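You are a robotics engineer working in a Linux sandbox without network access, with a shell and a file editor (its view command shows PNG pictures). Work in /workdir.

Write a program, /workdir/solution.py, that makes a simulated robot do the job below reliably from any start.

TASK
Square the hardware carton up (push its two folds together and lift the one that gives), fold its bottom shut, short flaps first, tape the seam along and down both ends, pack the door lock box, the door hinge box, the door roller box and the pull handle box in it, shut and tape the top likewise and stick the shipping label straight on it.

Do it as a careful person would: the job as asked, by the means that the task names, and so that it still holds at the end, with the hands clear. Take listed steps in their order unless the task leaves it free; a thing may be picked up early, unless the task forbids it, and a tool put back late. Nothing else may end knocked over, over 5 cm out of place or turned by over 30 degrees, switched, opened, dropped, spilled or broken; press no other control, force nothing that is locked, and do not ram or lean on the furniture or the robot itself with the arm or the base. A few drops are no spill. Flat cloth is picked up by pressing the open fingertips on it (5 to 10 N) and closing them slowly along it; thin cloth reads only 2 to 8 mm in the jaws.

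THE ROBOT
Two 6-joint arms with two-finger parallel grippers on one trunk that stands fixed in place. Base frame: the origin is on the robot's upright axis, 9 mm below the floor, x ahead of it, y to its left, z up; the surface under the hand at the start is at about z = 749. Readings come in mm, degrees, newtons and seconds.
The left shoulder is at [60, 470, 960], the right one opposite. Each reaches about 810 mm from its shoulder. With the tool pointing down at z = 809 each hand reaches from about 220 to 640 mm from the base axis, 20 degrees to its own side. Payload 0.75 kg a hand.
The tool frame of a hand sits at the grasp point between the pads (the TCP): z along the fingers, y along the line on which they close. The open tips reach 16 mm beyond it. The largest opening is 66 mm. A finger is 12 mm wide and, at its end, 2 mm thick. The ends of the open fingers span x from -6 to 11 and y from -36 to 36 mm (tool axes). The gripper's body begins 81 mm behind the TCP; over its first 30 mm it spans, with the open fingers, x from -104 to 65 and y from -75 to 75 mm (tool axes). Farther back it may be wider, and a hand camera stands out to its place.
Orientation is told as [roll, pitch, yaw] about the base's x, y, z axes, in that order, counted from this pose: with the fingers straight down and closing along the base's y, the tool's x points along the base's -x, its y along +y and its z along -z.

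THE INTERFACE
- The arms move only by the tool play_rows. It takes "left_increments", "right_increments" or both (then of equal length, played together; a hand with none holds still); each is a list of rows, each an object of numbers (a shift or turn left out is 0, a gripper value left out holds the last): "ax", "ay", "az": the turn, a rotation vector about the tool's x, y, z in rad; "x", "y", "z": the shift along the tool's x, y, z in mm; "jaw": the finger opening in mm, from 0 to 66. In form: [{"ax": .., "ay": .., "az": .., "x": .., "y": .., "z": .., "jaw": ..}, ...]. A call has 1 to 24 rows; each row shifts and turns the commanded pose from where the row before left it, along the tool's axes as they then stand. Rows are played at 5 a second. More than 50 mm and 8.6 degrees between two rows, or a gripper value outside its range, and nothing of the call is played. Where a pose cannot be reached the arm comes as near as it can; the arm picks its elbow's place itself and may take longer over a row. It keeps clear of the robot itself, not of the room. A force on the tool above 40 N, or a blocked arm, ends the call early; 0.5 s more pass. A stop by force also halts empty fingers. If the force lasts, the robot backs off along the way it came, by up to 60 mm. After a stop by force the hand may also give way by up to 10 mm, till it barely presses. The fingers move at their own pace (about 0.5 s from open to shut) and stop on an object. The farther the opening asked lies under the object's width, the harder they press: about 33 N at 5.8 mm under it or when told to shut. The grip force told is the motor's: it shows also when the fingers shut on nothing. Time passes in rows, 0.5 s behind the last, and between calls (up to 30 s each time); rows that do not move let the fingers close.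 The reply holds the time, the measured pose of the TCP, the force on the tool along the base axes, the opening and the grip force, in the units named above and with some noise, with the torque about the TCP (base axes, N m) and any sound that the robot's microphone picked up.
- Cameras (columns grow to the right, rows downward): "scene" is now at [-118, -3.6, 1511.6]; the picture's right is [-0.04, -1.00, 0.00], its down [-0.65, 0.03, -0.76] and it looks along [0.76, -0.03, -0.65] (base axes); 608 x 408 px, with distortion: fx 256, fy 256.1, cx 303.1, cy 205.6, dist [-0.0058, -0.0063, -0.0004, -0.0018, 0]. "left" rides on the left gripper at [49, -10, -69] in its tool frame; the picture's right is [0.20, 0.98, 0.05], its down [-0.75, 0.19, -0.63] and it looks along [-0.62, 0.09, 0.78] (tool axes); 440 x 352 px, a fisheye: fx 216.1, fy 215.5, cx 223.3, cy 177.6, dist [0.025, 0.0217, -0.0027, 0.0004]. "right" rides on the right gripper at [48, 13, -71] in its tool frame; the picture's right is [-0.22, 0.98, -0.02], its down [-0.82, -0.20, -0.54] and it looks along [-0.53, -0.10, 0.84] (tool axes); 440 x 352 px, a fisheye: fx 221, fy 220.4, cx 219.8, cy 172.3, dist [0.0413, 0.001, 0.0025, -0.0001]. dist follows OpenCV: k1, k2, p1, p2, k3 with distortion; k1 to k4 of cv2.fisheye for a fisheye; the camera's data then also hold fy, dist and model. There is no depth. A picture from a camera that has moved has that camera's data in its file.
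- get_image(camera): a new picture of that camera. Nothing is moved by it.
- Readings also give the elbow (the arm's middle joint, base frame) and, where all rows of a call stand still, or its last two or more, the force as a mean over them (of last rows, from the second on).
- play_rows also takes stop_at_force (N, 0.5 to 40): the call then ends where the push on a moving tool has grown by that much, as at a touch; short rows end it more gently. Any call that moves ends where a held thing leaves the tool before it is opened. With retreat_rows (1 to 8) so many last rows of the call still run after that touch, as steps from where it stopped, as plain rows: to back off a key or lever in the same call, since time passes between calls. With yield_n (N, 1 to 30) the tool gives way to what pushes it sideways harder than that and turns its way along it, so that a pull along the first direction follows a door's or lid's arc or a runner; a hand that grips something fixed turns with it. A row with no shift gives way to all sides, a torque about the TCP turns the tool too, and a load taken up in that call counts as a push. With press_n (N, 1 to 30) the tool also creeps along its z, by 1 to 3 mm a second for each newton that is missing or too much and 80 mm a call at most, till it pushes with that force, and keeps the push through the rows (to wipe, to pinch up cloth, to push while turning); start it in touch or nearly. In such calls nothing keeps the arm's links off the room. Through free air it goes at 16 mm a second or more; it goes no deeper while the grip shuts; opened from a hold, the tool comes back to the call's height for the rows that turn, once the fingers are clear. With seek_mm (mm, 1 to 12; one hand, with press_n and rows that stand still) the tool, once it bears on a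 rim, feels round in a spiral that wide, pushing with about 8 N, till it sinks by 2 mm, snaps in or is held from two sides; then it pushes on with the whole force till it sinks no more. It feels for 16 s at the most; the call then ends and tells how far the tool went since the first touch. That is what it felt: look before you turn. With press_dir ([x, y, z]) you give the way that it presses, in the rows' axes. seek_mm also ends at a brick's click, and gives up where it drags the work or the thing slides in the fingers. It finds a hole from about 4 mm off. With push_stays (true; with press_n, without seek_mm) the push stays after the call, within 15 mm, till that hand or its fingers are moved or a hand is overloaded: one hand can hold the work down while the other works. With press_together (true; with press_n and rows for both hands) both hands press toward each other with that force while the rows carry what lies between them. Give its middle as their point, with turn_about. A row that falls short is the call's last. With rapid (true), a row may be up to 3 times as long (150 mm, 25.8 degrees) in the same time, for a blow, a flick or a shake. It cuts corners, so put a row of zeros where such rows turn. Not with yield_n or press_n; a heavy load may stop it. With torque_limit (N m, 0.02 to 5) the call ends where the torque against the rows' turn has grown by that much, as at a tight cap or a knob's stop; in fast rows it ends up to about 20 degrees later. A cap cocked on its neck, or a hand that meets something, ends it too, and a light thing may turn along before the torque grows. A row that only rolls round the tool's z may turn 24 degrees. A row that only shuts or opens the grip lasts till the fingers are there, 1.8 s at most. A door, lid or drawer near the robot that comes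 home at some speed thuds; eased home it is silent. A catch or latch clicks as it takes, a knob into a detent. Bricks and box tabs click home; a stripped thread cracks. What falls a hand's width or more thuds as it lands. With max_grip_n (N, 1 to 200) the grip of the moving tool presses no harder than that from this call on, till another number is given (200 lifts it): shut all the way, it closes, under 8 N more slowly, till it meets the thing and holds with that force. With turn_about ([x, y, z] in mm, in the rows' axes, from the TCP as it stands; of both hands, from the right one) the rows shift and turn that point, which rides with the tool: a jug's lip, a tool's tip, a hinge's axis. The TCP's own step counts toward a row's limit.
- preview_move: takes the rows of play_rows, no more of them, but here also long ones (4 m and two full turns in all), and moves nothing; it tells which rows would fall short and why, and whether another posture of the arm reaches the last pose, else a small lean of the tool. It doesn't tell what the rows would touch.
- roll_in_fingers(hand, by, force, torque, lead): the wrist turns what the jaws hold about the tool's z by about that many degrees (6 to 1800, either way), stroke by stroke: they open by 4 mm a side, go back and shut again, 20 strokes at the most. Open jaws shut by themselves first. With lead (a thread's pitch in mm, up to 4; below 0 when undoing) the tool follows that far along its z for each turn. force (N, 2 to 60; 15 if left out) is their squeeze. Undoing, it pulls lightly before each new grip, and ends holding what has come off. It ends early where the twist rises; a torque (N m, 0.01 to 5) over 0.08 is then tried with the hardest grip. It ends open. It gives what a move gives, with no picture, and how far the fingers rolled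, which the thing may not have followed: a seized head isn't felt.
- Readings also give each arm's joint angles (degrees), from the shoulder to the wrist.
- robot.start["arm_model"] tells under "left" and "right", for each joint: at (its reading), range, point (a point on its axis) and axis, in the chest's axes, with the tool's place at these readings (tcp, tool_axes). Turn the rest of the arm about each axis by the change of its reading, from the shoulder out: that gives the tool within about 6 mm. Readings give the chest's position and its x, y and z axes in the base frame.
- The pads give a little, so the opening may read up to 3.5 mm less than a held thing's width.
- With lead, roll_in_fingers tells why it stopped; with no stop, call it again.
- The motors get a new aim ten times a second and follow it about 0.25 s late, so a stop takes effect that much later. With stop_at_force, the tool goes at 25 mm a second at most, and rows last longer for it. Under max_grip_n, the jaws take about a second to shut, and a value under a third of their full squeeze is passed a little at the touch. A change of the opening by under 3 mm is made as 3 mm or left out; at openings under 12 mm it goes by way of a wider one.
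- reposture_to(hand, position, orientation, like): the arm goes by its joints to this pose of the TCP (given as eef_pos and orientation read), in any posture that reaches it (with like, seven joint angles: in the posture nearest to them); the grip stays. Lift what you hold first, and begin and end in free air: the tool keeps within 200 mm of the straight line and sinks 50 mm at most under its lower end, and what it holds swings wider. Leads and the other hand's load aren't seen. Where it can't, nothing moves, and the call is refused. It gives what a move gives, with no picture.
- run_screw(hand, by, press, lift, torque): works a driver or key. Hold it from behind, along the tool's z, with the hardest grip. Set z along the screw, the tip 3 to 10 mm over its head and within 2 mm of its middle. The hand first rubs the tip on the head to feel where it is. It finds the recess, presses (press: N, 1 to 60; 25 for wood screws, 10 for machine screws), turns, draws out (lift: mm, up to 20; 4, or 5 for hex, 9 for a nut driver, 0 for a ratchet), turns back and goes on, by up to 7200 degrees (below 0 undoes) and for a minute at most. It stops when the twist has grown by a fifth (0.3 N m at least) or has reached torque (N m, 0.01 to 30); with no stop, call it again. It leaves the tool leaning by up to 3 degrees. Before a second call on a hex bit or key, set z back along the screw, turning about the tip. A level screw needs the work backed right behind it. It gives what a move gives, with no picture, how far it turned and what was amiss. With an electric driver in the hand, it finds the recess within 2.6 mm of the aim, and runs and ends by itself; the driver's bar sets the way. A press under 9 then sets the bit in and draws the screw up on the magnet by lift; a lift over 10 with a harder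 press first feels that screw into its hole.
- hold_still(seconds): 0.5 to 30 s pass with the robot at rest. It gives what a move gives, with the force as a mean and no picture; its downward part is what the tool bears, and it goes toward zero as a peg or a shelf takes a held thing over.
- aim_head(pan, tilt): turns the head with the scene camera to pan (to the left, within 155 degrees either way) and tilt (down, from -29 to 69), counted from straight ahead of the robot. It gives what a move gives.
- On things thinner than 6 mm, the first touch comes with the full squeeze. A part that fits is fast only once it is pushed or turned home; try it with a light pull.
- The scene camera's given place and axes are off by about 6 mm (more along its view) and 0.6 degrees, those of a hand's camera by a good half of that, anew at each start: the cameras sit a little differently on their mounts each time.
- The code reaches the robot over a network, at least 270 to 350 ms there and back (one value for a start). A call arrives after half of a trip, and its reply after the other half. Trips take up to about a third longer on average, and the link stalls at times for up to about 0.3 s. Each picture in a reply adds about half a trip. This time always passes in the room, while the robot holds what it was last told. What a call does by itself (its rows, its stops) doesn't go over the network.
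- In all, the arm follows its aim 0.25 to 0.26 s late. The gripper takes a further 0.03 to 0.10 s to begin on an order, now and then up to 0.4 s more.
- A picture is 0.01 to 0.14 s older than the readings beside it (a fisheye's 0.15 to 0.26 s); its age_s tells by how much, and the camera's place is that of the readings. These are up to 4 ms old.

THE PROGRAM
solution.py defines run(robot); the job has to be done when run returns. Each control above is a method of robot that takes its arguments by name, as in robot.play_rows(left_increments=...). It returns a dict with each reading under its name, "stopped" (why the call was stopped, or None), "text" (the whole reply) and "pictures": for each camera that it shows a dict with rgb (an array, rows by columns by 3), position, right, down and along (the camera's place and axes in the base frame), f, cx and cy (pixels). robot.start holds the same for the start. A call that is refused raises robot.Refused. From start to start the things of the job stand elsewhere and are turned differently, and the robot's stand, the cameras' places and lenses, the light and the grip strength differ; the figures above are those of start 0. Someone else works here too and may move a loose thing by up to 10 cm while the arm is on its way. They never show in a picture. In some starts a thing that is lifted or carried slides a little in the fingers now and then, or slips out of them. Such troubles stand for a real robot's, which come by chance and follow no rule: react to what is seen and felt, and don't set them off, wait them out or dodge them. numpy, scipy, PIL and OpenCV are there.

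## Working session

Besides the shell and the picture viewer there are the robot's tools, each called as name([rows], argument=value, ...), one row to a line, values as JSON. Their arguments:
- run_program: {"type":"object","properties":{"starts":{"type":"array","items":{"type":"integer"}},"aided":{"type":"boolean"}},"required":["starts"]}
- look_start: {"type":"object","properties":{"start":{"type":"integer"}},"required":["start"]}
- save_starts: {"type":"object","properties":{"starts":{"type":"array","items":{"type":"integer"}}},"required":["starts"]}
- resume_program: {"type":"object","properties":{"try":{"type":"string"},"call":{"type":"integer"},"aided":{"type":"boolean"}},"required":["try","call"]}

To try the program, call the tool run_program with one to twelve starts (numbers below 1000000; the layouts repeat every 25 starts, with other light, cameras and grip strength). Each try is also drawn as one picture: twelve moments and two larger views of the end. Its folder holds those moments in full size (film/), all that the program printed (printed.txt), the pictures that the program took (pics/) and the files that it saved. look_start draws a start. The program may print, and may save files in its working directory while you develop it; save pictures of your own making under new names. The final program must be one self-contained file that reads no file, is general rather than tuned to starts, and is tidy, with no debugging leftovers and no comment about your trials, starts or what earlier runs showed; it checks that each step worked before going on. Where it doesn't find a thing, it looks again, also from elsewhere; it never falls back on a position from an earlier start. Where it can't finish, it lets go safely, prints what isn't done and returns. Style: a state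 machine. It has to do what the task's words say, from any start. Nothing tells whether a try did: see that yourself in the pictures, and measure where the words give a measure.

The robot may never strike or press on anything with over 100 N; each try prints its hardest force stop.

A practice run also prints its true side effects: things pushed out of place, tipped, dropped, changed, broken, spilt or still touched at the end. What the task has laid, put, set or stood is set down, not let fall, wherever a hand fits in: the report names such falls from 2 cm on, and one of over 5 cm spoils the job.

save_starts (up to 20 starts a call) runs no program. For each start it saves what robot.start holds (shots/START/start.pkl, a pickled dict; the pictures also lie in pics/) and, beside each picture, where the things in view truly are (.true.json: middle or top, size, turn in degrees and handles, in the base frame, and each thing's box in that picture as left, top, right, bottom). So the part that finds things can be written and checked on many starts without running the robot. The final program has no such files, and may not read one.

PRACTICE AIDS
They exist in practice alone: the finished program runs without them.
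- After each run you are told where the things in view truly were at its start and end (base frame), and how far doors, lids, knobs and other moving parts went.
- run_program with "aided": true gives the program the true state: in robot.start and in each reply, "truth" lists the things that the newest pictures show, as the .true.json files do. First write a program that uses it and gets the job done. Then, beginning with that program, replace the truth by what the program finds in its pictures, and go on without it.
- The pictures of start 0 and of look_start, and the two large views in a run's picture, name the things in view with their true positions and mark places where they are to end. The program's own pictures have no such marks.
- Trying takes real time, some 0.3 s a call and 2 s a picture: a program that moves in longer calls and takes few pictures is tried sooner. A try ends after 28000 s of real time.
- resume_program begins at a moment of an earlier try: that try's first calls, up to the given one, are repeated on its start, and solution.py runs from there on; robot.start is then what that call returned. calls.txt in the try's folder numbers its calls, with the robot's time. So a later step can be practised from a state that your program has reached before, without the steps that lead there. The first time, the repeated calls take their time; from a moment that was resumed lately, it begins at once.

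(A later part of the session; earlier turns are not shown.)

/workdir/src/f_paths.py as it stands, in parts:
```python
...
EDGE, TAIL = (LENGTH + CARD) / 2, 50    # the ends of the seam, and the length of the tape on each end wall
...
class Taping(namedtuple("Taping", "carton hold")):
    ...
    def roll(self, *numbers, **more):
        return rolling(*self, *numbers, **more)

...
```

```bash
cd /workdir && ./ed f <<'E'
        return [self.roll(EDGE - 14, 0, 0, 43, 4.5, speed=40), self.roll(EDGE, 0, 45, 47, 2.5, rows=3)]
=>
        return [self.roll(EDGE - 16, 0, 0, 43, 4.5, speed=40), self.roll(EDGE - 6, 0, 0, 45, 4.5, rows=4)]
====
        return [self.roll(EDGE, 0, 70, 49, away=away, rows=2), self.roll(EDGE, 7, 90, 51, away=away, lift=-1, rows=3)]
=>
        return [self.roll(EDGE, 0, 15, 47, rows=3), self.roll(EDGE, 0, 70, 49, away=away, rows=2),
                self.roll(EDGE, 5, 90, 51, away=away, lift=-1, rows=3)]
====
        return [self.roll(EDGE, 7, 90, 51, force, rows=3),
=>
        return [self.roll(EDGE, 5, 90, 51, force, rows=3),
E
./mk resume=109_start24:198 until=turn_over,fold_long_flaps away; cat src/d_scene.py
```

```text
# ------------------------------------------------------------------------------------------------------ things

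LENGTH, WIDTH, FLAP, CARD = 213.6, 153.6, 76.0, 3.6     # between the middles of the carton's walls
SHORT_HINGE, LONG_HINGE = 47.0, 50.5                    # from the middle of the walls to the flaps' creases
SHUT_END, OPEN_END = LONG_HINGE + CARD / 2, LONG_HINGE + FLAP
FLAT_HEIGHT = 9.0
PANEL = np.array(list(itertools.product((0, 1), (0, 1), (-0.5, 0.5))))
BOXES = {"door hinge box": ("yellow", vec(86, 50, 30)), "door lock box": ("blue", vec(112, 52, 36)),
         "door roller box": ("green", vec(74, 46, 38)), "pull handle box": ("red", vec(104, 42, 28))}
# The boxes go in in this order, in two stacks: how far off the seam, and on which box.
STACKS = {"door hinge box": (-36, None), "door lock box": (36, None),
          "pull handle box": (36, "door lock box"), "door roller box": (-36, "door hinge box")}
STACK_X, BOX_WEIGHT, CARTON_WEIGHT = -30, 3.5, 1.0
# The gun's frame sits in its roller: x toward the nose, y toward the blade, z along the roller.
ROLLER_RADIUS, GUN_THICKNESS, GUN_WEIGHT = 12.5, 58.0, 4.3
GUN_MIDDLE, GUN_GRIP, GUN_MASS_CENTRE = vec(-141, 50, 0), vec(-185, 33, -12), vec(-116, 50, 0)
LABEL_LENGTH, LABEL_WIDTH, FEEDER_HEIGHT = 114.0, 76.0, 75.5
LABEL_SHAPE = cuboid(LABEL_LENGTH, LABEL_WIDTH, 0, 0)
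GUN_SHAPE = prism(lattice((-290, -164), (22, 44)), -12, 12), prism(circle(-103.6, 58.7, 54.4, 32), -24, 24)
GUN_NOSE = prism([*circle(0, 0, ROLLER_RADIUS), (-60, 22), (-90, 5)], -24, 24)
GUN_HEAD = prism([(13, -13), (13, 13), (-15, 62), (-65, 100), (-103, 115), (-160, 100), (-160, -13)], -29, 29)
FLAT_SHAPE = cuboid(356, 252, 3, FLAT_HEIGHT)
LEAFLET_SHAPE = np.array([(x, y, z) for x in (-211, 211) for y, z in ((-90, 0), (54, 265))])


def carton_shape(skew, upper=(0, 0, 0, 0), lower=0):
    """Walls and flaps of the standing carton. The upper flaps: short left, long right, short right, long left."""
    corners = [x * LENGTH / 2 * level(0) + y * WIDTH / 2 * level(90 + skew) for x, y in ((-1, 1), (-1, -1), (1, -1), (1, 1))]
    parts = []
    for a, b, hinge, angle in zip(corners, corners[1:] + corners, (SHORT_HINGE, LONG_HINGE) * 2, upper):
        along = unit(b - a)
        inward = np.cross(UP, along)
        panels = [(-hinge * UP, 2 * hinge * UP, -1)]
        panels += [(end * hinge * UP, FLAP * (inward * sin(fold) + end * UP * cos(fold)), 2) for end, fold in ((1, angle), (-1, lower))]
        for root, span, inset in panels:
            sides = np.array([b - a - 2 * inset * along, span, CARD * unit(np.cross(along, span))])
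            parts.append(a + inset * along + root + PANEL @ sides)
    return parts


def lying_shape(skew):
    height = WIDTH * cos(skew) + CARD
    return [part @ about_x(90).T + height / 2 * UP for part in carton_shape(skew)]


class Scene:
    """Where the things are."""

    def __init__(self):
        self.bench = self.bench_edges = None
        self.boxes, self.bench_colours = {}, {}
        self.skew, self.flaps, self.upright = 0, [0] * 4, False
        self.agreement = 0              # of the last fit with the pictures, from 0 to 1
        self.flat = self.tube = self.carton = self.gun = self.label = self.leaflet = None

    def on_bench(self, spot, x=0, y=0):
        return Spot(vec(*spot.at(x, y, 0)[:2], self.bench), spot.yaw)

    def inside_edge(self, points):
        """How far points lie within the bench's edge."""
        return -(points[..., :2] @ self.bench_edges[:, :2].T + self.bench_edges[:, 2]).max(-1)

    def fixtures(self):
        """What has to stay where it is: the robot's own stand, the leaflet, the feeder and the label that juts out of it."""
        return [Block(Spot(vec(0, 0, 0), 0), 384, 1400, 840), self.leaflet, Block(self.on_bench(self.label, 26), 122, 124, 77),
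                Block(self.on_bench(self.label), LABEL_LENGTH + 4, LABEL_WIDTH + 4, 77)]

    def gun_block(self):
        return Block(self.on_bench(self.gun, *GUN_MIDDLE[:2]), 310, 128, GUN_THICKNESS)

    def carton_block(self):
        if self.carton:
            rise = SHUT_END + FLAP * cos(min(90, *map(abs, self.flaps)))
            spread = -2 * FLAP * sin(min(0, *self.flaps[1::2]))
            return Block(self.on_bench(self.carton), LENGTH + 10, WIDTH + 10 + spread, self.carton.p[2] - self.bench + rise)
        if self.tube:
            return Block(self.on_bench(self.tube), LENGTH + 30, 2 * OPEN_END, WIDTH + CARD)
        return flat_block(self.flat)

    def obstacles(self, *skip):
        things = {"bench": Block(Spot(vec(0, 0, 0), 0), 4000, 4000, self.bench), "gun": self.gun_block(),
                  "carton": self.carton_block(), **self.boxes}
        return self.fixtures() + [block for name, block in things.items() if name not in skip]

    # ---- finding

    def shares(self, view, points, colour):
        """How much the points look like a colour, and which of them are in sight."""
        rgb, known = view.sample(points)
        return likeness(rgb, colour, self.bench_colours[view.camera]) * known, known

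    def colour_map(self, colour, height, views):
        """How much each cell of the grid, at a height above the bench, looks like a colour."""
        grid = GRID + (self.bench + height) * UP
        weights = [np.minimum(1, 400 / np.linalg.norm(grid - view.p, axis=-1)) ** 2 for view in views]
        seen, known = sum(weight * np.array(self.shares(view, grid, colour)) for view, weight in zip(views, weights))
        return (seen + 0.01) / (known + 0.05)

    def search(self, name, marks, views, near=None, leeway=180, avoid=()):
        """The rough spot of a thing, and the views that show it best. Marks are (colour, height, points)."""
        free = math.prod(block.distance(GRID.reshape(-1, 3)).reshape(GRID.shape[:2]) >= 0 for block in avoid)
        maps = [free * self.colour_map(colour, height, views) for colour, height, _ in marks]
        cell, yaw, score = best_match(maps, [points for *_, points in marks], near or Spot(None, 0), leeway)
        if score < 0.3:
            raise Setback(f"the {name} is not to be seen")
        spot = Spot(GRID[cell] + self.bench * UP, yaw)
        shown = {view: math.prod(self.shares(view, spot.world(prism(points, height, height)), colour)[0].mean()
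                                 for colour, height, points in marks) ** (1 / len(marks)) for view in views}
        good = [view for view in views if shown[view] > 0.4 * max(shown.values())]
        return spot, sorted(good, key=lambda view: norm(view.p - spot.p) / shown[view])[:7]

    def fit(self, shape, starts, spread, views, colour=None):
        """Fits a shape to the pictures: to a given colour, or else to the colours that it has in each picture.

        Of several starts, the first is the likeliest. The room beyond the bench may have any colour, so it counts less.
        """
        points = np.vstack([part for start in starts for part in shape(*start)])
        centre = (points.min(0) + points.max(0)) / 2
        sightings = [Sighting(view, centre, 25 + np.linalg.norm(points - centre, axis=1).max()) for view in views]
        for _ in range(1 if colour else 2):
            for sighting in sightings:
                if colour:
                    sighting.weigh(likeness(sighting.rgb, colour, self.bench_colours[sighting.view.camera]),
                                   np.where(self.inside_edge(sighting.ground(self.bench)) > -15, 1, 0.25))
                else:
                    sighting.learn_colours(shape(*starts[0]))
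            fits, merits = zip(*(fit_outline(shape, start, spread, sightings) for start in starts))
            starts = [fits[np.argmax(merits * 0.98 ** np.arange(len(fits)))]]
        cover, evidence = np.array([(sighting.cover(shape(*starts[0])), sighting.evidence) for sighting in sightings]).swapaxes(0, 1)
        self.agreement = (cover * evidence > 0).sum() / (1 + (evidence > 0).sum() + (cover * evidence < 0).sum())
        return starts[0]

    def settle(self, shape, spots, views, colour=None, rise=0, more=(), spread=()):
        """Fits an upright shape. Returns its spot, which may be higher or lower by `rise`, and its other numbers."""
        points = np.vstack(shape(*more))
        middle = (points.min(0) + points.max(0)) / 2

        def placed(x, y, z, yaw, *numbers):
            return [Spot(vec(x, y, z), yaw).world(part - middle) for part in shape(*numbers)]

        starts = [(*spot.world(middle), spot.yaw, *more) for spot in spots]
        x, y, z, yaw, *numbers = self.fit(placed, starts, (5, 5, rise, 3, *spread), views, colour)
        return Spot(Spot(vec(x, y, z), yaw).world(-middle), yaw), *numbers

    def survey(self, views):
        self.bench = self.bench or 745.0
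        for camera in (*HANDS, SCENE):
            self.bench_colours[camera] = bench_colour([view for view in views if view.camera == camera], self.bench)
        for _ in range(2):
            self.bench = self.find_label(views, rise=5).p[2] - FEEDER_HEIGHT
        bare = cv2.erode((self.colour_map("bench", 0, views) > 0.6).astype(np.uint8), np.ones((5, 5)))
        _, areas = cv2.connectedComponents(bare)
        ahead = areas[(bare > 0) & (abs(GRID[..., 0] - 520) < 200) & (abs(GRID[..., 1]) < 430)]
        self.bench_edges = ConvexHull(GRID[np.isin(areas, ahead), :2]).equations
        self.find_leaflet(views)
        self.find_flat(views)
        self.find_gun(views)
        for name in BOXES:
            self.find_box(name, views)

    def find_flat(self, views):
        marks = [("card", FLAT_HEIGHT, lattice(np.linspace(-172, 172, 9), np.linspace(-120, 120, 5)))]
        spot, views = self.search("carton", marks, views, Spot(None, -180), 90)
        spot, = self.settle(lambda: [FLAT_SHAPE], [spot], views, "card")
        # The slot between the flaps of the upper layer tells which way round it lies.
        lines = np.array([[(x, y, FLAT_HEIGHT) for y in (*range(-120, -55, 8), *range(60, 125, 8))] for x in range(-37, -22)])
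        self.flat = max((Spot(spot.p, wrap(spot.yaw + turn + 90) - 90) for turn in (0, 180)), key=lambda way: sum(
            np.ptp(np.median(rgb[..., 0], axis=1)) for rgb, known in (view.sample(way.world(lines)) for view in views) if known.all()))
        return self.flat

    def find_tube(self, views):
        marks = [("card", height, lattice(shift + np.linspace(-100, 100, 4), (-120, 0, 120))) for shift, height in ((-15, 6), (15, 140))]
        spot, views = self.search("carton", marks, views, self.tube, 45)
        self.tube, self.skew = self.settle(lying_shape, [self.tube, spot], views, "card", more=[-8], spread=[5])
        return self.tube

    def find_carton(self, views):
        """Finds the standing carton, how far it is out of square, and how far its upper flaps are folded."""
        lower = 90 if self.upright else 0
        height = SHUT_END if self.upright else OPEN_END
        loose = not self.upright and max(self.flaps) < 60
        walls = np.r_[lattice(np.linspace(-100, 100, 5), (-72, 72)), lattice((-102, 102), (-36, 0, 36))]
        walls = walls @ (level(0)[:2], level(90 + self.skew)[:2])
        marks = [("card", 4, walls), ("card", height + 44, walls), ("not card", 0, walls * (1.16, 1.24))]
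        spot, views = self.search("carton", marks, views, self.carton, 45)
        self.carton, self.skew, *self.flaps = self.settle(
            lambda skew, *flaps: carton_shape(skew, flaps, lower), [self.on_bench(start).raised(height) for start in (self.carton, spot)],
            views, "card", more=[self.skew * loose, *np.minimum(self.flaps, 85)], spread=[3 * loose, 12, 12, 12, 12])
        return self.carton

    def tape_cover(self, views):
        """The share of the seam, and of the way down each end wall, that is more orange than the card beside it."""
        across, covers = (-52, -42, -8, 8, 42, 52), []
        faces = [(UP, [[(x, y, SHUT_END) for y in across] for x in range(-90, 91, 15)])]
        faces += [(end * self.carton.x, [[(end * LENGTH / 2, y, SHUT_END - drop) for y in across] for drop in range(12, 37, 4)])
                  for end in (-1, 1)]
        for normal, points in faces:
            points, taped = self.carton.world(points), np.zeros(len(points), bool)
            for view in views:
                if unit(view.p - points[0, 2]) @ normal > 0.25:
                    rgb, known = view.sample(points)
                    orange = chroma(rgb) @ level(HUES["orange"][0])[:2]
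                    taped |= known.all(1) & (orange[:, 2:4].min(1) - np.median(orange[:, [0, 1, 4, 5]], axis=1) > 0.15)
            covers.append(taped.mean())
        return covers

    def find_leaflet(self, views):
        marks = [("white", height, lattice(range(-200, 201, 25), [0.54 * height - 90])) for height in (8, 130, 250)]
        marks.append(("not white", 0, lattice(range(-200, 201, 25), [-102])))
        spot, views = self.search("leaflet", marks, views, Spot(None, -90), 60)
        spot, = self.settle(lambda: [LEAFLET_SHAPE], [spot], views)
        self.leaflet = Block(spot, 424, 196, 267)

    def find_box(self, name, views, near=None):
        colour, size = BOXES[name]
        base = near.p[2] - self.bench if near else 0
        along = np.linspace(-0.4, 0.4, 7) * size[0]
        marks = [(colour, base + size[2], lattice(along, size[1] * vec(0.27, 0.38))),
                 ("white", base + size[2], lattice(along, size[1] * vec(-0.33, 0.02)))]
        spot, views = self.search(name, marks, views, near, avoid=[] if near else [self.gun_block(), self.carton_block(), self.leaflet])
        known = self.boxes[name].length / size[0] if name in self.boxes else None
        spot, scale = self.settle(lambda scale: [scale * cuboid(*size[:2], 0, size[2])], [spot.raised(base)], views,
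                                  more=[known or 1], spread=[0 if known else 0.04])
        self.boxes[name] = Block(spot, *(scale * size))
        return self.boxes[name]

    def find_gun(self, views, near=None):
        marks = [("red", 36, lattice(range(-280, -170, 12), [33])), ("orange", 52, circle(-105, 57, 47)), ("red", 52, circle(-105, 57, 24))]
        spot, views = self.search("tape gun", marks, views, near)
        self.gun, = self.settle(lambda: GUN_SHAPE, [spot.raised(GUN_THICKNESS / 2)], views)
        return self.gun

    def find_hold(self, views, tool, hold):
        """How the gun sits in the hand."""
        def shape(*slip):
            p, R = hold.slipped(*slip)
            return [tool.p + (p + part @ R.T) @ tool.R.T for part in (*GUN_SHAPE, GUN_NOSE)]

        return hold.slipped(*self.fit(shape, [(0, 0, 0)], (5, 5, 3), views))

    def find_label(self, views, rise=0):
        marks = [("white", FEEDER_HEIGHT, lattice(range(-50, 51, 20), range(-30, 31, 20))),
                 ("dark", FEEDER_HEIGHT - 8, lattice((66, 76), range(-50, 51, 20)))]
        spot, views = self.search("label", marks, views, self.label, avoid=[self.leaflet] if self.leaflet else [])
        self.label, = self.settle(lambda: [LABEL_SHAPE], [spot.raised(FEEDER_HEIGHT)], views, rise=rise)
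        return self.label

    def shows_label(self, views, spot):
        face = spot.world(prism(lattice(range(-48, 49, 12), range(-30, 31, 12)), 0, 0))
        return max(self.shares(view, face, "white")[0].mean() for view in views) > 0.4

    def find_held_label(self, views, tool, grip):
        """How the label sits between the fingers."""
        def shape(slant, depth, aside, droop):
            return [tool.p + grip._replace(slant=slant, depth=depth, aside=aside).outline(droop) @ tool.R.T]

        slant, depth, aside, _ = self.fit(shape, [(grip.slant, grip.depth, grip.aside, 5)], (5, 4, 4, 5), views)
        if self.agreement < 0.6:
            raise Setback("the label is not between the fingers")
        return grip._replace(slant=slant, depth=depth, aside=aside)

    def find_stuck_label(self, views, near):
        height = near.p[2] - self.bench
        marks = [("not card", height, lattice(range(-50, 51, 20), range(-30, 31, 20))), ("card", height, lattice((-70, 70), (-20, 0, 20)))]
        spot, views = self.search("label", marks, views, near, 45)
        label, = self.settle(lambda: [LABEL_SHAPE], [spot.raised(height)], views)
        if norm(label.p - near.p) > 45 or not self.shows_label(views, label):
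            raise Setback("the label is not on the carton")
        return label


def flat_block(flat):
    return Block(flat, LENGTH + WIDTH, 2 * OPEN_END, FLAT_HEIGHT)
```

resume_program(try="109_start24", call=198, aided=true)

```text
start 24: the program ran to its end; ended at 485 s after 40 calls; force stops 0; side effects: none; picture: runs/114_start24/film.png
truly, at the start (base frame, mm): hardware carton middle [425.0, 74.0, 738.0], turned -78.0 degrees; door lock box middle [358.0, 249.0, 754.0], turned 57.0 degrees; hardware carton inside top [381.0, 64.0, 815.0], turned -78.0 degrees; door hinge box middle [482.0, 248.0, 751.0], turned -85.0 degrees; door roller box middle [610.0, 207.0, 755.0], turned -74.0 degrees; pull handle box middle [356.0, 412.0, 750.0], turned 2.0 degrees; shipping label middle [607.0, -246.0, 811.0], turned -56.0 degrees; hardware carton back bottom flap middle [370.0, -92.0, 747.0], turned to 0.0 degrees (shut 90.0, open 0.0); hardware carton front bottom flap middle [338.0, 55.0, 738.0], turned to 0.0 degrees (shut 90.0, open 0.0); hardware carton left bottom flap middle [335.0, 85.0, 744.0], turned to 0.0 degrees (shut 90.0, open 0.0); hardware carton back wall middle [456.0, -73.0, 747.0], turned to 178.0 degrees (shut 90.0, open 0.0); hardware carton left wall middle [418.0, 103.0, 744.0], turned to 2.0 degrees (shut 90.0, open 0.0); hardware carton left top flap middle [501.0, 121.0, 744.0], turned to 0.0 degrees (shut 90.0, open 0.0); hardware carton back top flap middle [543.0, -54.0, 747.0], turned to 0.0 degrees (shut 90.0, open 0.0); hardware carton front top flap middle [511.0, 93.0, 738.0], turned to 0.0 degrees (shut 90.0, open 0.0)
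truly, at the end (base frame, mm): hardware carton middle [325.0, -75.0, 863.0], turned -23.0 degrees; door lock box middle [326.0, 299.0, 754.0], turned 58.0 degrees; hardware carton inside top [355.0, -4.0, 907.0], turned -23.0 degrees; door hinge box middle [468.0, 319.0, 751.0], turned 0.0 degrees; door roller box middle [504.0, 424.0, 755.0], turned -1.0 degrees; pull handle box middle [356.0, 412.0, 750.0], turned 2.0 degrees; shipping label middle [607.0, -246.0, 811.0], turned -56.0 degrees; hardware carton right bottom flap middle [422.0, -30.0, 909.0], turned to 90.0 degrees (shut 90.0, open 0.0); hardware carton right wall middle [456.0, -46.0, 863.0], turned to 87.4 degrees (shut 90.0, open 0.0); hardware carton left bottom flap middle [294.0, 20.0, 909.0], turned to 90.0 degrees (shut 90.0, open 0.0); hardware carton left wall middle [259.0, 36.0, 863.0], turned to 87.4 degrees (shut 90.0, open 0.0); hardware carton front bottom flap middle [340.0, -39.0, 913.0], turned to 90.3 degrees (shut 90.0, open 0.0); hardware carton back bottom flap middle [376.0, 29.0, 913.0], turned to 90.3 degrees (shut 90.0, open 0.0); hardware carton right top flap middle [456.0, -47.0, 778.0], turned to 0.0 degrees (shut 90.0, open 0.0); hardware carton left top flap middle [259.0, 36.0, 778.0], turned to -0.0 degrees (shut 90.0, open 0.0); hardware carton back wall middle [390.0, 64.0, 863.0], turned to 92.6 degrees (shut 90.0, open 0.0)
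truly, parts that move: hardware carton back bottom flap turns from 90 (shut) to 0 (open) degrees: 0 at the start, 0 to 90.3 on the way, 90.3 at the end; hardware carton front bottom flap turns from 90 (shut) to 0 (open) degrees: 0 at the start, 0 to 90.3 on the way, 90.3 at the end; hardware carton left bottom flap turns from 90 (shut) to 0 (open) degrees: 0 at the start, 0 to 90 on the way, 90 at the end; hardware carton back wall turns from 90 (shut) to 0 (open) degrees: 178 at the start, 92.6 to 178 on the way, 92.6 at the end; hardware carton left wall turns from 90 (shut) to 0 (open) degrees: 2 at the start, 2 to 87.4 on the way, 87.4 at the end; hardware carton left top flap turns from 90 (shut) to 0 (open) degrees: 0 at the start, 0 to 0 on the way, -0 at the end; hardware carton back top flap turns from 90 (shut) to 0 (open) degrees: 0 at the start, -1.5 to 0 on the way, -1.5 at the end; hardware carton front top flap turns from 90 (shut) to 0 (open) degrees: 0 at the start, 0 to 3.2 on the way, 1.3 at the end
```

```bash
cd /workdir && ./tl 114_start24 216 240 200 | grep -v "^#22[4-9]"; ./tl 109_start24 145 158 260; ./tl 109_start23 278 286 260; ./tl 109_start20 337 343 260; grep -h "left the tool" runs/109_*/log.txt | cut -c1-300 | head -4
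```

```text
--- 114_start24
#216 |l 381,50,915 G126,32,156 a38 R54,-2,65
#217 |l 381,50,915 |r 216,68,1091 g22.2 <<rip, rip, rip, rip>> G128,23,155 a39 R-61,-1,65
#218 |l 381,50,915 |r 168,88,1082 e2,-1,-2 g21.9 G128,26,155 a39 R-100,-1,64
#219 |r 132,104,1052 e0,-1,-3 g21.9 G128,35,153 a39 R-127,-3,44
#220 |r 139,98,1054 e4,-4,-2 g23.7 <<snap, rip>> G122,57,153 a38 R-122,-5,41
#221 |r 135,102,1008 e7,-3,-1 g23.7 <<rip>> G126,59,151 a39 R-121,-7,-2
#222 |r 291,35,1185 g21.9 <<snap>> G126,38,159 a37 R-147,6,141
#223 |l 387,62,974 e2,-2,-3 G126,39,158 a37 R-149,4,142
== put_gun_back @223 t=447
== check_tape @230 t=467
#231 |l 323,8,1033 |r 644,-494,972
#234 |l 176,128,1001 |r 485,-159,1004 (slr6) {carton 1,0 0° s0 87,93,87,90} {tape 92,100,100}
>> No one strip covers the seam and both ends; taping again.
== fold_long_flaps @237 t=480
== end t=480 cpu=2
--- 109_start24
#145 |l 427,27,1020 g2.7 C 391,8,911 y-60 w89 up1,-54,19
#146 |l 395,64,953 g2.7 C 355,-1,864 y-28 w88
#147 |l 386,69,1044
== true_up @147 t=269
#148 |l 269,142,1040 |r 269,-151,1042 (slr75) {carton 3,0 1° s-4 2,0,4,1}
== fold_short_flaps @151 t=272
#152 |l 267,146,1041 |r 269,-146,1041 e3,-1,1 (slr78) {carton 3,-1 1° s-4 3,0,4,1}
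#156 |l 238,61,977 |r 491,-49,970 e4,-2,1 (slr81) {carton 2,0 1° s-4 -2,0,2,1}
--- 109_start23
#280 |l 322,-6,830 e0,-1,5 g48.1 
#281 |l 320,-5,815 g48.1 
#282 |l 339,23,972 
== pack @282 t=591
== fold_short_flaps @282 t=591
#283 |l 270,149,977 |r 273,-137,978 (slr122) {carton 1,0 0° s0 4,-29,2,-25}
--- 109_start20
#337 |l 352,-9,848 e4,2,0 |r 366,-101,918
#338 |r 274,-148,971 e-3,2,-1 (sr142) {carton 2,-2 0° s0 85,93,86,95}
== take_gun @340 t=739
#341 |r 407,-390,867
#342 |r 408,-412,860 (sr144) {gun -1,-3 -1°}
 #347 |r 423,-394,839 e-36,-43,-66 dq22  STOP stopped in row 8 (right hand): the held thing left the tool; the commanded pose is now the measured one  C 371,-8,795 y150 w88  [tape 434,-377,772 y47 t0]
 >> Setback in take_gun: stopped in row 8 (right hand): the held thing left the tool; the commanded pose is now the measured one
 #74 |l 598,12,781 e22,-17,-36 dq12 g16.3  STOP stopped in row 4 (left hand): the held thing left the tool; the commanded pose is now the measured one  [roller 610,-1,755 y46 t0]
 >> Setback in make_room: stopped in row 4 (left hand): the held thing left the tool; the commanded pose is now the measured one
```

```bash
cd /workdir && ./ed f <<'E'
        return [self.roll(EDGE - 16, 0, 0, 43, 4.5, speed=40), self.roll(EDGE - 6, 0, 0, 45, 4.5, rows=4)]
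=>
        """With the handle steep, the push goes along it and does not turn it between the pads."""
        return [self.roll(EDGE - 16, 0, 0, 20, 6, speed=40), self.roll(EDGE - 6, 0, 0, 20, 6, rows=3),
                self.roll(EDGE - 6, -1, 0, 22, rows=2), self.roll(EDGE, -2, 15, 47, speed=80)]
====
        return [self.roll(EDGE, 0, 15, 47, rows=3), self.roll(EDGE, 0, 70, 49, away=away, rows=2),
                self.roll(EDGE, 5, 90, 51, away=away, lift=-1, rows=3)]
=>
        return [self.roll(EDGE, 0, 70, 49, away=away, rows=2), self.roll(EDGE, 5, 90, 51, away=away, lift=-1, rows=3)]
E
./mk resume=109_start24:198 until=turn_over,fold_long_flaps away; sed -n 1,172p src/b_arm.py; grep -B3 -A3 "left the tool" runs/109_start24/log.txt | cut -c1-330; grep -A12 "== fold_short_flaps @151" runs/109_start24/log.txt | cut -c1-250
```

```text
# -------------------------------------------------------------------------------------------------------- arms

ELBOW = vec(59.55, 0, 300)
FOREARM, WRIST_TO_TCP, TIP = 300.0, 199.75, 16.0
JOINT_LOW = vec(-175, -104, 24, -175, -105, -175)
JOINT_HIGH = vec(175, 70, 170, 175, 126, 175)
STIFFNESS = np.radians([43, 265, 227, 78, 37, 10.4])    # N m per degree
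SAG = vec(0, 0.1, 0.11, 0.45, 0.22, 0)                  # degrees per N m of the arm's own weight
LAG = vec(0.24, 0.58, 0.5, 0.18, 0.15, 0.32)            # degrees by which friction holds a joint back
STRAIGHT = 9                                            # degrees within which the wrist counts as straight
REACH = 590                                             # from the shoulder to the wrist
OPEN = 66

Load = namedtuple("Load", "weight centre tip")          # a held thing, with its middle and its working end in the tool frame


class Setback(Exception):
    """A step did not go as planned."""


def hand_points(pose, jaw=OPEN):
    """Points on the outside of the fingers, the gripper's rail, its cameras and the wrist."""
    fingers = [(x * wide, y * (jaw / 2 + thick), z) for x in (-1, 1) for y in (-1, 1)
               for wide, thick, z in ((6, 2, 16), (14, 15, -20), (24, 29, -55))]
    rail = itertools.product((-20, 20), (-75, -38, 0, 38, 75), (-81, -103))
    housing = itertools.product((-104, -65), (-22, 22), (-102, -140))
    rest = [(65, -22, -80), (65, 22, -80), (30, 0, -140), (30, 0, -200), (-30, 0, -200), (0, 35, -200), (0, -35, -200)]
    return pose[0] + np.array([*fingers, *rail, *housing, *rest]) @ pose[1].T


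def swept(aims, carried=()):
    """Points that the hand passes through, with those that it carries (given in the tool frame)."""
    return np.vstack([np.r_[hand_points(aim, aim.jaw), aim.p + np.reshape(carried, (-1, 3)) @ aim.R.T] for aim in aims])


def tip_at(point, R, jaw=0, force=None, **more):
    """The aim that puts the middle of the fingertips at a point."""
    return Aim(point - TIP * R[:, 2], R, jaw, force, **more)


def pad_at(point, R, facing, jaw, force=None, **more):
    """The aim that puts the tip of the pad which looks along `facing` at a point."""
    return tip_at(point + np.sign(R[:, 1] @ facing) * jaw / 2 * R[:, 1], R, jaw, force, **more)


class Arm:
    """One arm: its kinematics, the errors of its joint readings, and what it was last told."""

    def __init__(self, name):
        self.name = name
        self.side = 1 if name == LEFT else -1
        self.shoulder = vec(60, 470 * self.side, 960)
        self.signs = vec(-self.side, 1, 1, -self.side, 1, -self.side)
        self.offsets, self.shift = np.zeros(6), np.zeros(3)
        self.jaw = OPEN
        self.q = self.sent = self.wrench = self.trend = self.load = None

    def start_at(self, q):
        self.q, self.sent, self.wrench, self.trend = q, self.forward(q), np.zeros(6), np.zeros(6)

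    def bent_alike(self, q):
        return q[4] * np.sign(self.q[4]) > STRAIGHT

    def links(self, q):
        waist = about_z(q[0])
        upper = waist @ about_y(q[1])
        fore = upper @ about_y(q[2])
        rolled = fore @ about_z(q[3])
        bent = rolled @ about_y(q[4])
        elbow = self.shoulder + upper @ ELBOW
        return waist, upper, fore, rolled, bent, bent @ about_z(q[5]), elbow, elbow + FOREARM * fore[:, 2]

    def forward(self, q):
        *_, tool, _, wrist = self.links(q)
        return wrist + WRIST_TO_TCP * tool[:, 2], tool

    def inverse(self, p, R):
        wrist = p - WRIST_TO_TCP * R[:, 2] - self.shoulder
        upper, crook = norm(ELBOW), atan2(ELBOW[0], ELBOW[2])
        cos_bend = (wrist @ wrist - upper ** 2 - FOREARM ** 2) / (2 * upper * FOREARM)
        if abs(cos_bend) > 0.998:
            return []
        bend = math.degrees(math.acos(cos_bend))
        lean = atan2(norm(wrist[:2]), wrist[2]) - atan2(FOREARM * sin(bend), upper + FOREARM * cos_bend)
        arm = vec(heading_of(wrist), lean - crook, bend + crook)
        M = (about_z(arm[0]) @ about_y(lean + bend)).T @ R
        roll, pitch, twist = heading_of(M[:, 2]), atan2(norm(M[:2, 2]), M[2, 2]), atan2(M[2, 1], -M[2, 0])
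        return [wrap(vec(*arm, roll, pitch, twist)), wrap(vec(*arm, roll + 180, -pitch, twist + 180))]

    @staticmethod
    def nearest(postures, near):
        return min((near + wrap(q - near) for q in postures), key=lambda q: abs(q - near).sum(), default=None)

    def set_offsets(self, offsets):
        """The readings are trimmed so that the joints' errors leave the tool in place at the arm's home pose."""
        home = self.shoulder + (340, 0, -60)
        self.offsets = offsets
        self.shift = home - self.forward(self.inverse(home, TOOL_DOWN)[0] + offsets)[0]

    def pose(self, q):
        """Where the tool truly is at these joint readings."""
        p, R = self.forward(q + self.offsets)
        return Aim(p + self.shift, R)

    def spheres(self, q, jaw):
        """Centres and radii of spheres that cover the arm and its hand."""
        pose, (*_, elbow, wrist) = self.pose(q), self.links(q + self.offsets)
        hand = [(0, side * (jaw / 2 + out), z, radius) for side in (-1, 1) for out, z, radius in
                ((1, 12, 8), (3, 3, 10), (6, -9, 13), (9, -23, 17), (14, -40, 23), (17, -62, 28))]
        hand += [(0, y, -92, 26) for y in (-60, -30, 30, 60)] + [(x, 0, -120, 36) for x in (-85, -45, 0)]
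        hand = np.array(hand + [(55, 0, -92, 24), (0, 0, -160, 42)])
        links = np.r_[np.linspace(self.shoulder, elbow, 10), np.linspace(elbow, wrist, 10)]
        return np.r_[pose.p + hand[:, :3] @ pose.R.T, links], np.r_[hand[:, 3], [50] * len(links)]

    def postures(self, pose):
        return [q - self.offsets for q in self.inverse(pose[0] - self.shift, pose[1])]

    def within_reach(self, aim):
        """The aim, leaned about the tool's working end as far as it takes for the wrist to get there."""
        end = self.load.tip if self.load else TIP * UP
        point, lever = aim.p + aim.R @ end, aim.R @ (end + WRIST_TO_TCP * UP)
        outward = point - self.shift - self.shoulder
        for lean in np.arange(0, 14, 0.5):
            turn = from_rotvec(lean * unit(np.cross(lever, outward)))
            if norm(outward - turn @ lever) < REACH:
                break
        return aim.but(p=point - turn @ aim.R @ end, R=turn @ aim.R)

    def ease(self, aims, q):
        """The least distance, in degrees, from joint limits and from a straight wrist along a path begun at q."""
        least = math.inf
        for a, b in zip([aims[0], *aims], aims):
            count = 1 + int(max(norm(a.p - b.p) / 50, norm(a.R - b.R) / 0.3))
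            for i in range(count):
                q = self.nearest(self.postures(b if i + 1 == count else blend(a, b, (i + 1) / count)), q)
                if q is None:
                    return -99.0
                least = min(least, (q - JOINT_LOW).min(), (JOINT_HIGH - q).min(), abs(q[4]) - 6)
        return least

    def best_ease(self, aims):
        return max((self.ease(aims, q) for q in self.postures(aims[0])), default=-99.0)

    def line(self, q, aim, count):
        """So many postures that take the tool straight from q to the aim."""
        start, way = self.pose(q), [q]
        for i in range(count):
            way.append(self.nearest(self.postures(blend(start, aim, (i + 1) / count)), way[-1]))
            if way[-1] is None or abs(way[-1]).max() > 195:
                raise Setback(f"the {self.name} hand cannot reach {np.round(aim.p)}")
        return way[1:]

    def rows_needed(self, q, aim, speed):
        start = self.pose(q)
        return math.ceil(max(aim.rows, 5 * norm(aim.p - start.p) / (aim.speed or speed), norm(to_rotvec(start.R.T @ aim.R)) / 7.2,
                             4 * abs(np.diff([q, *self.line(q, aim, 4)], axis=0)).max() / 12) - 0.01)

    def statics(self, q):
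        """The tool's Jacobian (per m and radian), and the torques of the arm's own weight."""
        waist, upper, fore, rolled, bent, tool, elbow, wrist = self.links(q)
        axes = np.array([UP, waist[:, 1], waist[:, 1], fore[:, 2], rolled[:, 1], tool[:, 2]])
        pivots = np.array([self.shoulder, self.shoulder, elbow, wrist, wrist, wrist])
        masses = ((0.799, self.shoulder + upper @ (20.7, 0, 226.5)), (0.793, elbow + fore @ (0, 0, 105.7)),
                  (0.322, elbow + rolled @ (0, 6.8, 251.3)), (0.415, wrist + bent @ (-10.6, 0, 46.7)),
                  (0.846, wrist + tool @ (-18.2, 0, 110)))
        torques = np.zeros(6)
        for joints, (mass, centre) in enumerate(masses, 2):
            lever = (centre - pivots[:joints]) / 1000
            torques[:joints] += 9.81 * mass * (axes[:joints, 1] * lever[:, 0] - axes[:joints, 0] * lever[:, 1])
        return np.r_[np.cross(axes, (wrist + WRIST_TO_TCP * tool[:, 2] - pivots) / 1000).T, axes.T], torques

 == fold_short_flaps @151 t=272
 #152 |l 267,146,1041 |r 269,-146,1041 e3,-1,1  (slr78)  {carton 3,-1 1° s-4 3,0,4,1}
 #156 |l 238,61,977 |r 491,-49,970 e4,-2,1  (slr81)  {carton 2,0 1° s-4 -2,0,2,1}
 #160 |l 261,49,909 |r 455,-30,882 e5,-2,0  STOP stopped in row 24 (right hand): the held thing left the tool; the commanded pose is now the measured one  C 360,-3,863 y-26 w89   rb=144
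 >> Setback in fold_short_flaps: stopped in row 24 (right hand): the held thing left the tool; the commanded pose is now the measured one
 #161 |l 262,48,910
 #162 |l 262,47,947 e1,-2,8
 #163 |l 243,61,1017 e1,2,7
 == fold_short_flaps @151 t=272
 #152 |l 267,146,1041 |r 269,-146,1041 e3,-1,1  (slr78)  {carton 3,-1 1° s-4 3,0,4,1}
 #156 |l 238,61,977 |r 491,-49,970 e4,-2,1  (slr81)  {carton 2,0 1° s-4 -2,0,2,1}
 #160 |l 261,49,909 |r 455,-30,882 e5,-2,0  STOP stopped in row 24 (right hand): the held thing left the tool; the commanded pose is now the measured one  C 360,-3,863 y-26 w89   rb=144
 >> Setback in fold_short_flaps: stopped in row 24 (right hand): the held thing left the tool; the commanded pose is now the measured one
 #161 |l 262,48,910
 #162 |l 262,47,947 e1,-2,8
 #163 |l 243,61,1017 e1,2,7
 #164 |l 236,104,1062 e0,1,8
 #166 |r 454,-29,888 e-1,2,6   rb=120
 #167 |r 454,-34,934 e0,2,13  C 365,-7,863 y-26 w89   rb=84
 #168 |r 451,-38,1014 e-2,2,13
 #169 |r 412,-80,1049 e-2,0,12
```

resume_program(try="109_start24", call=198, aided=true)

```text
start 24: the program ran to its end; ended at 484 s after 40 calls; force stops 0; side effects: none; picture: runs/115_start24/film.png
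truly, at the start (base frame, mm): hardware carton middle [425.0, 74.0, 738.0], turned -78.0 degrees; door lock box middle [358.0, 249.0, 754.0], turned 57.0 degrees; hardware carton inside top [381.0, 64.0, 815.0], turned -78.0 degrees; door hinge box middle [482.0, 248.0, 751.0], turned -85.0 degrees; door roller box middle [610.0, 207.0, 755.0], turned -74.0 degrees; pull handle box middle [356.0, 412.0, 750.0], turned 2.0 degrees; shipping label middle [607.0, -246.0, 811.0], turned -56.0 degrees; hardware carton back bottom flap middle [370.0, -92.0, 747.0], turned to 0.0 degrees (shut 90.0, open 0.0); hardware carton front bottom flap middle [338.0, 55.0, 738.0], turned to 0.0 degrees (shut 90.0, open 0.0); hardware carton left bottom flap middle [335.0, 85.0, 744.0], turned to 0.0 degrees (shut 90.0, open 0.0); hardware carton back wall middle [456.0, -73.0, 747.0], turned to 178.0 degrees (shut 90.0, open 0.0); hardware carton left wall middle [418.0, 103.0, 744.0], turned to 2.0 degrees (shut 90.0, open 0.0); hardware carton left top flap middle [501.0, 121.0, 744.0], turned to 0.0 degrees (shut 90.0, open 0.0); hardware carton back top flap middle [543.0, -54.0, 747.0], turned to 0.0 degrees (shut 90.0, open 0.0); hardware carton front top flap middle [511.0, 93.0, 738.0], turned to 0.0 degrees (shut 90.0, open 0.0)
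truly, at the end (base frame, mm): hardware carton middle [325.0, -74.0, 863.0], turned -23.0 degrees; door lock box middle [326.0, 299.0, 754.0], turned 58.0 degrees; hardware carton inside top [355.0, -3.0, 907.0], turned -23.0 degrees; door hinge box middle [468.0, 319.0, 751.0], turned 0.0 degrees; door roller box middle [504.0, 424.0, 755.0], turned -1.0 degrees; pull handle box middle [356.0, 412.0, 750.0], turned 2.0 degrees; shipping label middle [607.0, -246.0, 811.0], turned -56.0 degrees; hardware carton right bottom flap middle [422.0, -30.0, 909.0], turned to 90.0 degrees (shut 90.0, open 0.0); hardware carton left bottom flap middle [294.0, 20.0, 909.0], turned to 90.0 degrees (shut 90.0, open 0.0); hardware carton right wall middle [456.0, -46.0, 863.0], turned to 87.4 degrees (shut 90.0, open 0.0); hardware carton left wall middle [259.0, 37.0, 863.0], turned to 87.4 degrees (shut 90.0, open 0.0); hardware carton front bottom flap middle [340.0, -39.0, 913.0], turned to 90.3 degrees (shut 90.0, open 0.0); hardware carton back bottom flap middle [376.0, 30.0, 913.0], turned to 90.3 degrees (shut 90.0, open 0.0); hardware carton right top flap middle [456.0, -46.0, 778.0], turned to 0.0 degrees (shut 90.0, open 0.0); hardware carton left top flap middle [259.0, 37.0, 778.0], turned to -0.0 degrees (shut 90.0, open 0.0); hardware carton back wall middle [390.0, 65.0, 863.0], turned to 92.6 degrees (shut 90.0, open 0.0)
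truly, parts that move: hardware carton back bottom flap turns from 90 (shut) to 0 (open) degrees: 0 at the start, 0 to 90.3 on the way, 90.3 at the end; hardware carton front bottom flap turns from 90 (shut) to 0 (open) degrees: 0 at the start, 0 to 90.3 on the way, 90.3 at the end; hardware carton left bottom flap turns from 90 (shut) to 0 (open) degrees: 0 at the start, 0 to 90 on the way, 90 at the end; hardware carton back wall turns from 90 (shut) to 0 (open) degrees: 178 at the start, 92.6 to 178 on the way, 92.6 at the end; hardware carton left wall turns from 90 (shut) to 0 (open) degrees: 2 at the start, 2 to 87.4 on the way, 87.4 at the end; hardware carton left top flap turns from 90 (shut) to 0 (open) degrees: 0 at the start, 0 to 0 on the way, -0 at the end; hardware carton back top flap turns from 90 (shut) to 0 (open) degrees: 0 at the start, -2 to 0 on the way, -2 at the end; hardware carton front top flap turns from 90 (shut) to 0 (open) degrees: 0 at the start, 0 to 3.2 on the way, 0.7 at the end
```

```bash
cd /workdir && ./tl 115_start24 212 240 200 | grep -v "^#22[4-9]"; grep -B4 -A3 "left the tool" runs/109_start20/log.txt | cut -c1-200
```

```text
--- 115_start24
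#212 |r 497,-53,1057 g21.9 G120,34,158 a37 R142,6,6
#213 |l 338,-6,915 e4,0,-2 |r 479,-46,1061 e-4,2,-2 g23.1 <<rip>> G123,13,160 a37 R122,1,9
#214 |r 436,-26,1118 e5,-1,1 g21.9 <<rip>> G123,34,158 a37 R99,5,65
#215 |l 338,-6,915 e4,0,-2 |r 384,-8,1115 e3,-4,1 g21.9 <<rip, rip>> G123,33,158 a37 R57,-1,65
#216 |l 380,50,915 G124,32,157 a38 R56,-2,65
#217 |l 381,50,915 |r 229,63,1114 g21.9 <<rip, rip, rip>> G126,33,156 a38 R-104,1,65
#218 |l 381,50,915 |r 151,94,1080 g21.9 G125,35,155 a38 R-115,-1,64
#219 |r 132,104,1051 g21.9 G126,35,155 a38 R-126,-2,44
#220 |r 140,99,1050 e3,-3,-4 g23.4 <<rip>> G121,56,154 a37 R-122,-6,38
#221 |r 137,102,1008 e7,-3,1 g23.7 <<rip>> G125,58,151 a38 R-122,-8,-1
#222 |r 290,36,1183 g21.9 <<snap>> G125,37,160 a37 R-148,4,139
#223 |l 388,63,975 e2,-1,-3 G126,38,159 a37 R-150,2,140
== put_gun_back @223 t=446
== check_tape @230 t=466
#231 |l 322,8,1034 |r 643,-494,971 e0,2,-3
#234 |l 178,128,1002 e3,2,-1 |r 485,-159,1004 (slr6) {carton 1,-1 0° s0 85,98,89,88} {tape 100,100,100}
== turn_over @237 t=478
== end t=478 cpu=2
 #341 |r 407,-390,867
 #342 |r 408,-412,860  (sr144)  {gun -1,-3 -1°}
 #345 |r 407,-413,839
 #346 |r 406,-413,758 g22.0  G189,31,1 a90 z772
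 #347 |r 423,-394,839 e-36,-43,-66 dq22  STOP stopped in row 8 (right hand): the held thing left the tool; the commanded pose is now the measured one  C 371,-8,795 y150 w88  [tape 434,-377,772 y47 t0]
 >> Setback in take_gun: stopped in row 8 (right hand): the held thing left the tool; the commanded pose is now the measured one
 #348 |r 423,-394,839
 #349 |r 426,-393,874 e3,1,5
 #350 |r 426,-391,954 e2,1,5
```

```bash
cd /workdir && ./tl 109_start21 48 112 230; ./sm 109_start21 | tail -8 | cut -c1-400
```

```text
--- 109_start21
== plan_work_place @49 t=60
== plan_squaring @49 t=60
== make_room @49 t=60
#50 |l 621,267,826 e-1,0,4 (sl27) {box -1,0 -1°}
#53 |l 632,262,755 e2,-1,2 g53.7
#54 |l 623,265,817 e-2,-1,-6 g53.7 
#55 |l 539,428,818 e-1,2,-5 g53.7 
#56 |l 540,428,767 e0,3,2 g53.7 
#57 |l 532,431,818 e-2,0,-4 (sl29) {box 1,0 0°}
== make_room @59 t=101
#60 |l 280,238,819 (sl31) {box 0,0 -0°}
#63 |l 276,241,749 g42.5
#64 |l 279,240,821 g42.5 
#65 |l 331,285,821 g42.5 
#66 |l 331,285,764 g42.5 
#67 |l 330,286,820 (sl33) {box 0,0 0°}
== make_room @69 t=119
#70 |l 564,42,811 (sl35) {box -2,0 1°}
#73 |l 598,12,761 e3,-2,7 g54.7 
#74 |l 598,12,781 e22,-17,-36 dq12 g16.3 STOP row 4 (l) left the 
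#75 |l 604,8,798 e5,-4,17
#76 |l 606,6,834 e7,-5,23
#77 |l 591,20,911 e6,-3,26 f16,-12,-1
#78 |l 558,47,959 e4,-2,23 f13,-11,0
#80 |r 331,-530,1101
#81 |r 333,-532,1129 e2,-2,-3
#82 |r 324,-530,1207 e1,-2,-3
#83 |r 280,-520,1212
== make_room @84 t=144
#85 |l 575,288,825 f-14,4,0
#86 |l 580,285,773 e5,1,7
#87 |l 570,286,819 e0,1,-4 (sl37)
#90 |l 572,285,821
#91 |l 567,287,856 e0,1,-3
#92 |l 566,287,937
#93 |l 516,306,981 e3,0,-2 f13,-4,2
#95 |r 277,-520,1212
#96 |r 280,-521,1239 e2,-1,-2
#97 |r 275,-520,1290 e5,-2,-30 dq17 <<right hand out of reach, approached as far as the arm can: row 4 (row 4: joint 5 at its end (1 is at the shoulder); short by 14.0 mm and 0.0 degrees)>>
#98 |r 269,-518,1294 e28,-7,-11 <<right hand out of reach, approached as far as the arm can: row 1 (row 1: joint 5 at its end (1 is at the shoulder); short by 12.0 mm and 1.0 degrees)>>
== make_room @99 t=166
== slide_flat @99 t=166
#100 |l 263,83,953 e1,-3,2 |r 259,-123,952 (slr39) {flat 1,-1 1°}
#104 |l 310,70,792 g9.9 |r 329,-110,793 (slr42) {flat 4,1 -0°}
#108 |l 489,91,748 e0,1,4 |r 472,-90,749 e1,0,6 C 477,-1,742 y-104 w2 
#109 |l 489,92,792 e0,3,-1 |r 472,-90,790 e1,-1,-3
== slide_flat @109 t=183
#110 |l 403,89,950 |r 402,-88,949 (slr45) {flat 0,-1 0°}
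 >>make_room: (left hand): the held thing left the tool; the commanded pose is now the measured one make_room@84 
 >>make_room: the door roller box is not to be seen make_room@99 slide_flat@99 slide_flat@109 square@113 stand_up@121 true_up@134 fold_short@138 fold_short@150 fold_long@161 take_gun@178 tape@187 put_gun_back@204 check_tape@211 {tape 100,100,100} turn_over@218 spread@235 spread@249 pack@254 pack@265 pack@276 pack@287 pack@294 pack@297 
 >>pack: the left hand cannot work at [617. 10. 835.] pack@307 
 >>pack: the left hand cannot work at [617. 10. 835.] pack@317 
 >>pack: the left hand cannot work at [617. 10. 835.] pack@325 
 >>pack: the left hand cannot work at [617. 10. 835.] pack@333 
 >>pack: the left hand cannot work at [617. 10. 835.] finish@339 
 >>Not done: pack the boxes; shut and tape the top; stick on the label == end t=682 cpu=39 
```

```bash
cd /workdir && ./tl 109_start22 108 128 330; ./tl 109_start24 49 56 250;  ./tl 109_start25 59 66 250; ./tl 109_start29 106 120 250
```

```text
--- 109_start22
#108 |l 358,149,959 |r 369,-35,959 (slr55) {flat 0,-1 1°}
#112 |l 443,146,803 |r 445,-33,805 e0,0,3 (slr58) {flat 1,1 1°}
#116 |l 440,120,800 |r 441,-61,800 C 441,31,752 y-116 w2
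== slide_flat @116 t=208
#117 |l 364,119,959 |r 370,-65,959 (slr61) {flat 0,-1 0°}
== square @120 t=210
#121 |l 332,142,794 |r 366,-127,816 (slr64) {flat -2,-1 1°}
#125 |l 331,141,770 e-30,14,22 |r 366,-127,778 e-12,-27,19 <<left hand out of reach, approached as far as the arm can: row 4 (row 4: the arm would meet the robot's body; short by 8.0 mm and 0.0 degrees)>>
#126 |l 333,139,771
#127 |l 334,136,803 e2,-5,4
#128 |l 315,147,874 e2,-3,3
--- 109_start24
== plan_work_place @49 t=65
== plan_squaring @49 t=65
== make_room @49 t=65
#50 |l 358,251,824 (sl27) {box 1,1 -0°}
#53 |l 362,248,772 e3,-2,19 g66.0 STOP row 7 (l) 46 N 
#54 |l 363,248,773
#55 |l 364,246,817 e2,-2,4
#56 |l 362,247,896 e1,-1,4
--- 109_start25
== make_room @59 t=112
#60 |l 599,176,832 e-3,-5,1 (sl31) {box 0,-1 0°}
#63 |l 612,175,757 e-3,-2,-5 
#64 |l 608,177,833 e-2,-2,1
#65 |l 606,178,832 e-3,1,-1
#66 |l 609,176,860
--- 109_start29
#106 |l 408,37,1211 |r 269,-148,1051
#108 |l 267,140,1053 (slr53) {carton 6,-1 0° s-3 1,34,7,6}
== fold_short_flaps @111 t=204
#112 |l 271,142,1051 |r 270,-146,1048 e-1,1,-3 (slr56) {carton 5,0 0° s-3 3,34,6,5}
== fold_long_flaps @115 t=208
#116 |r 271,-146,1049 (sr59) {carton 5,0 0° s-4 2,-2,6,5}
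#119 |r 342,-108,1024
#120 |r 377,-19,980 fb=46
```

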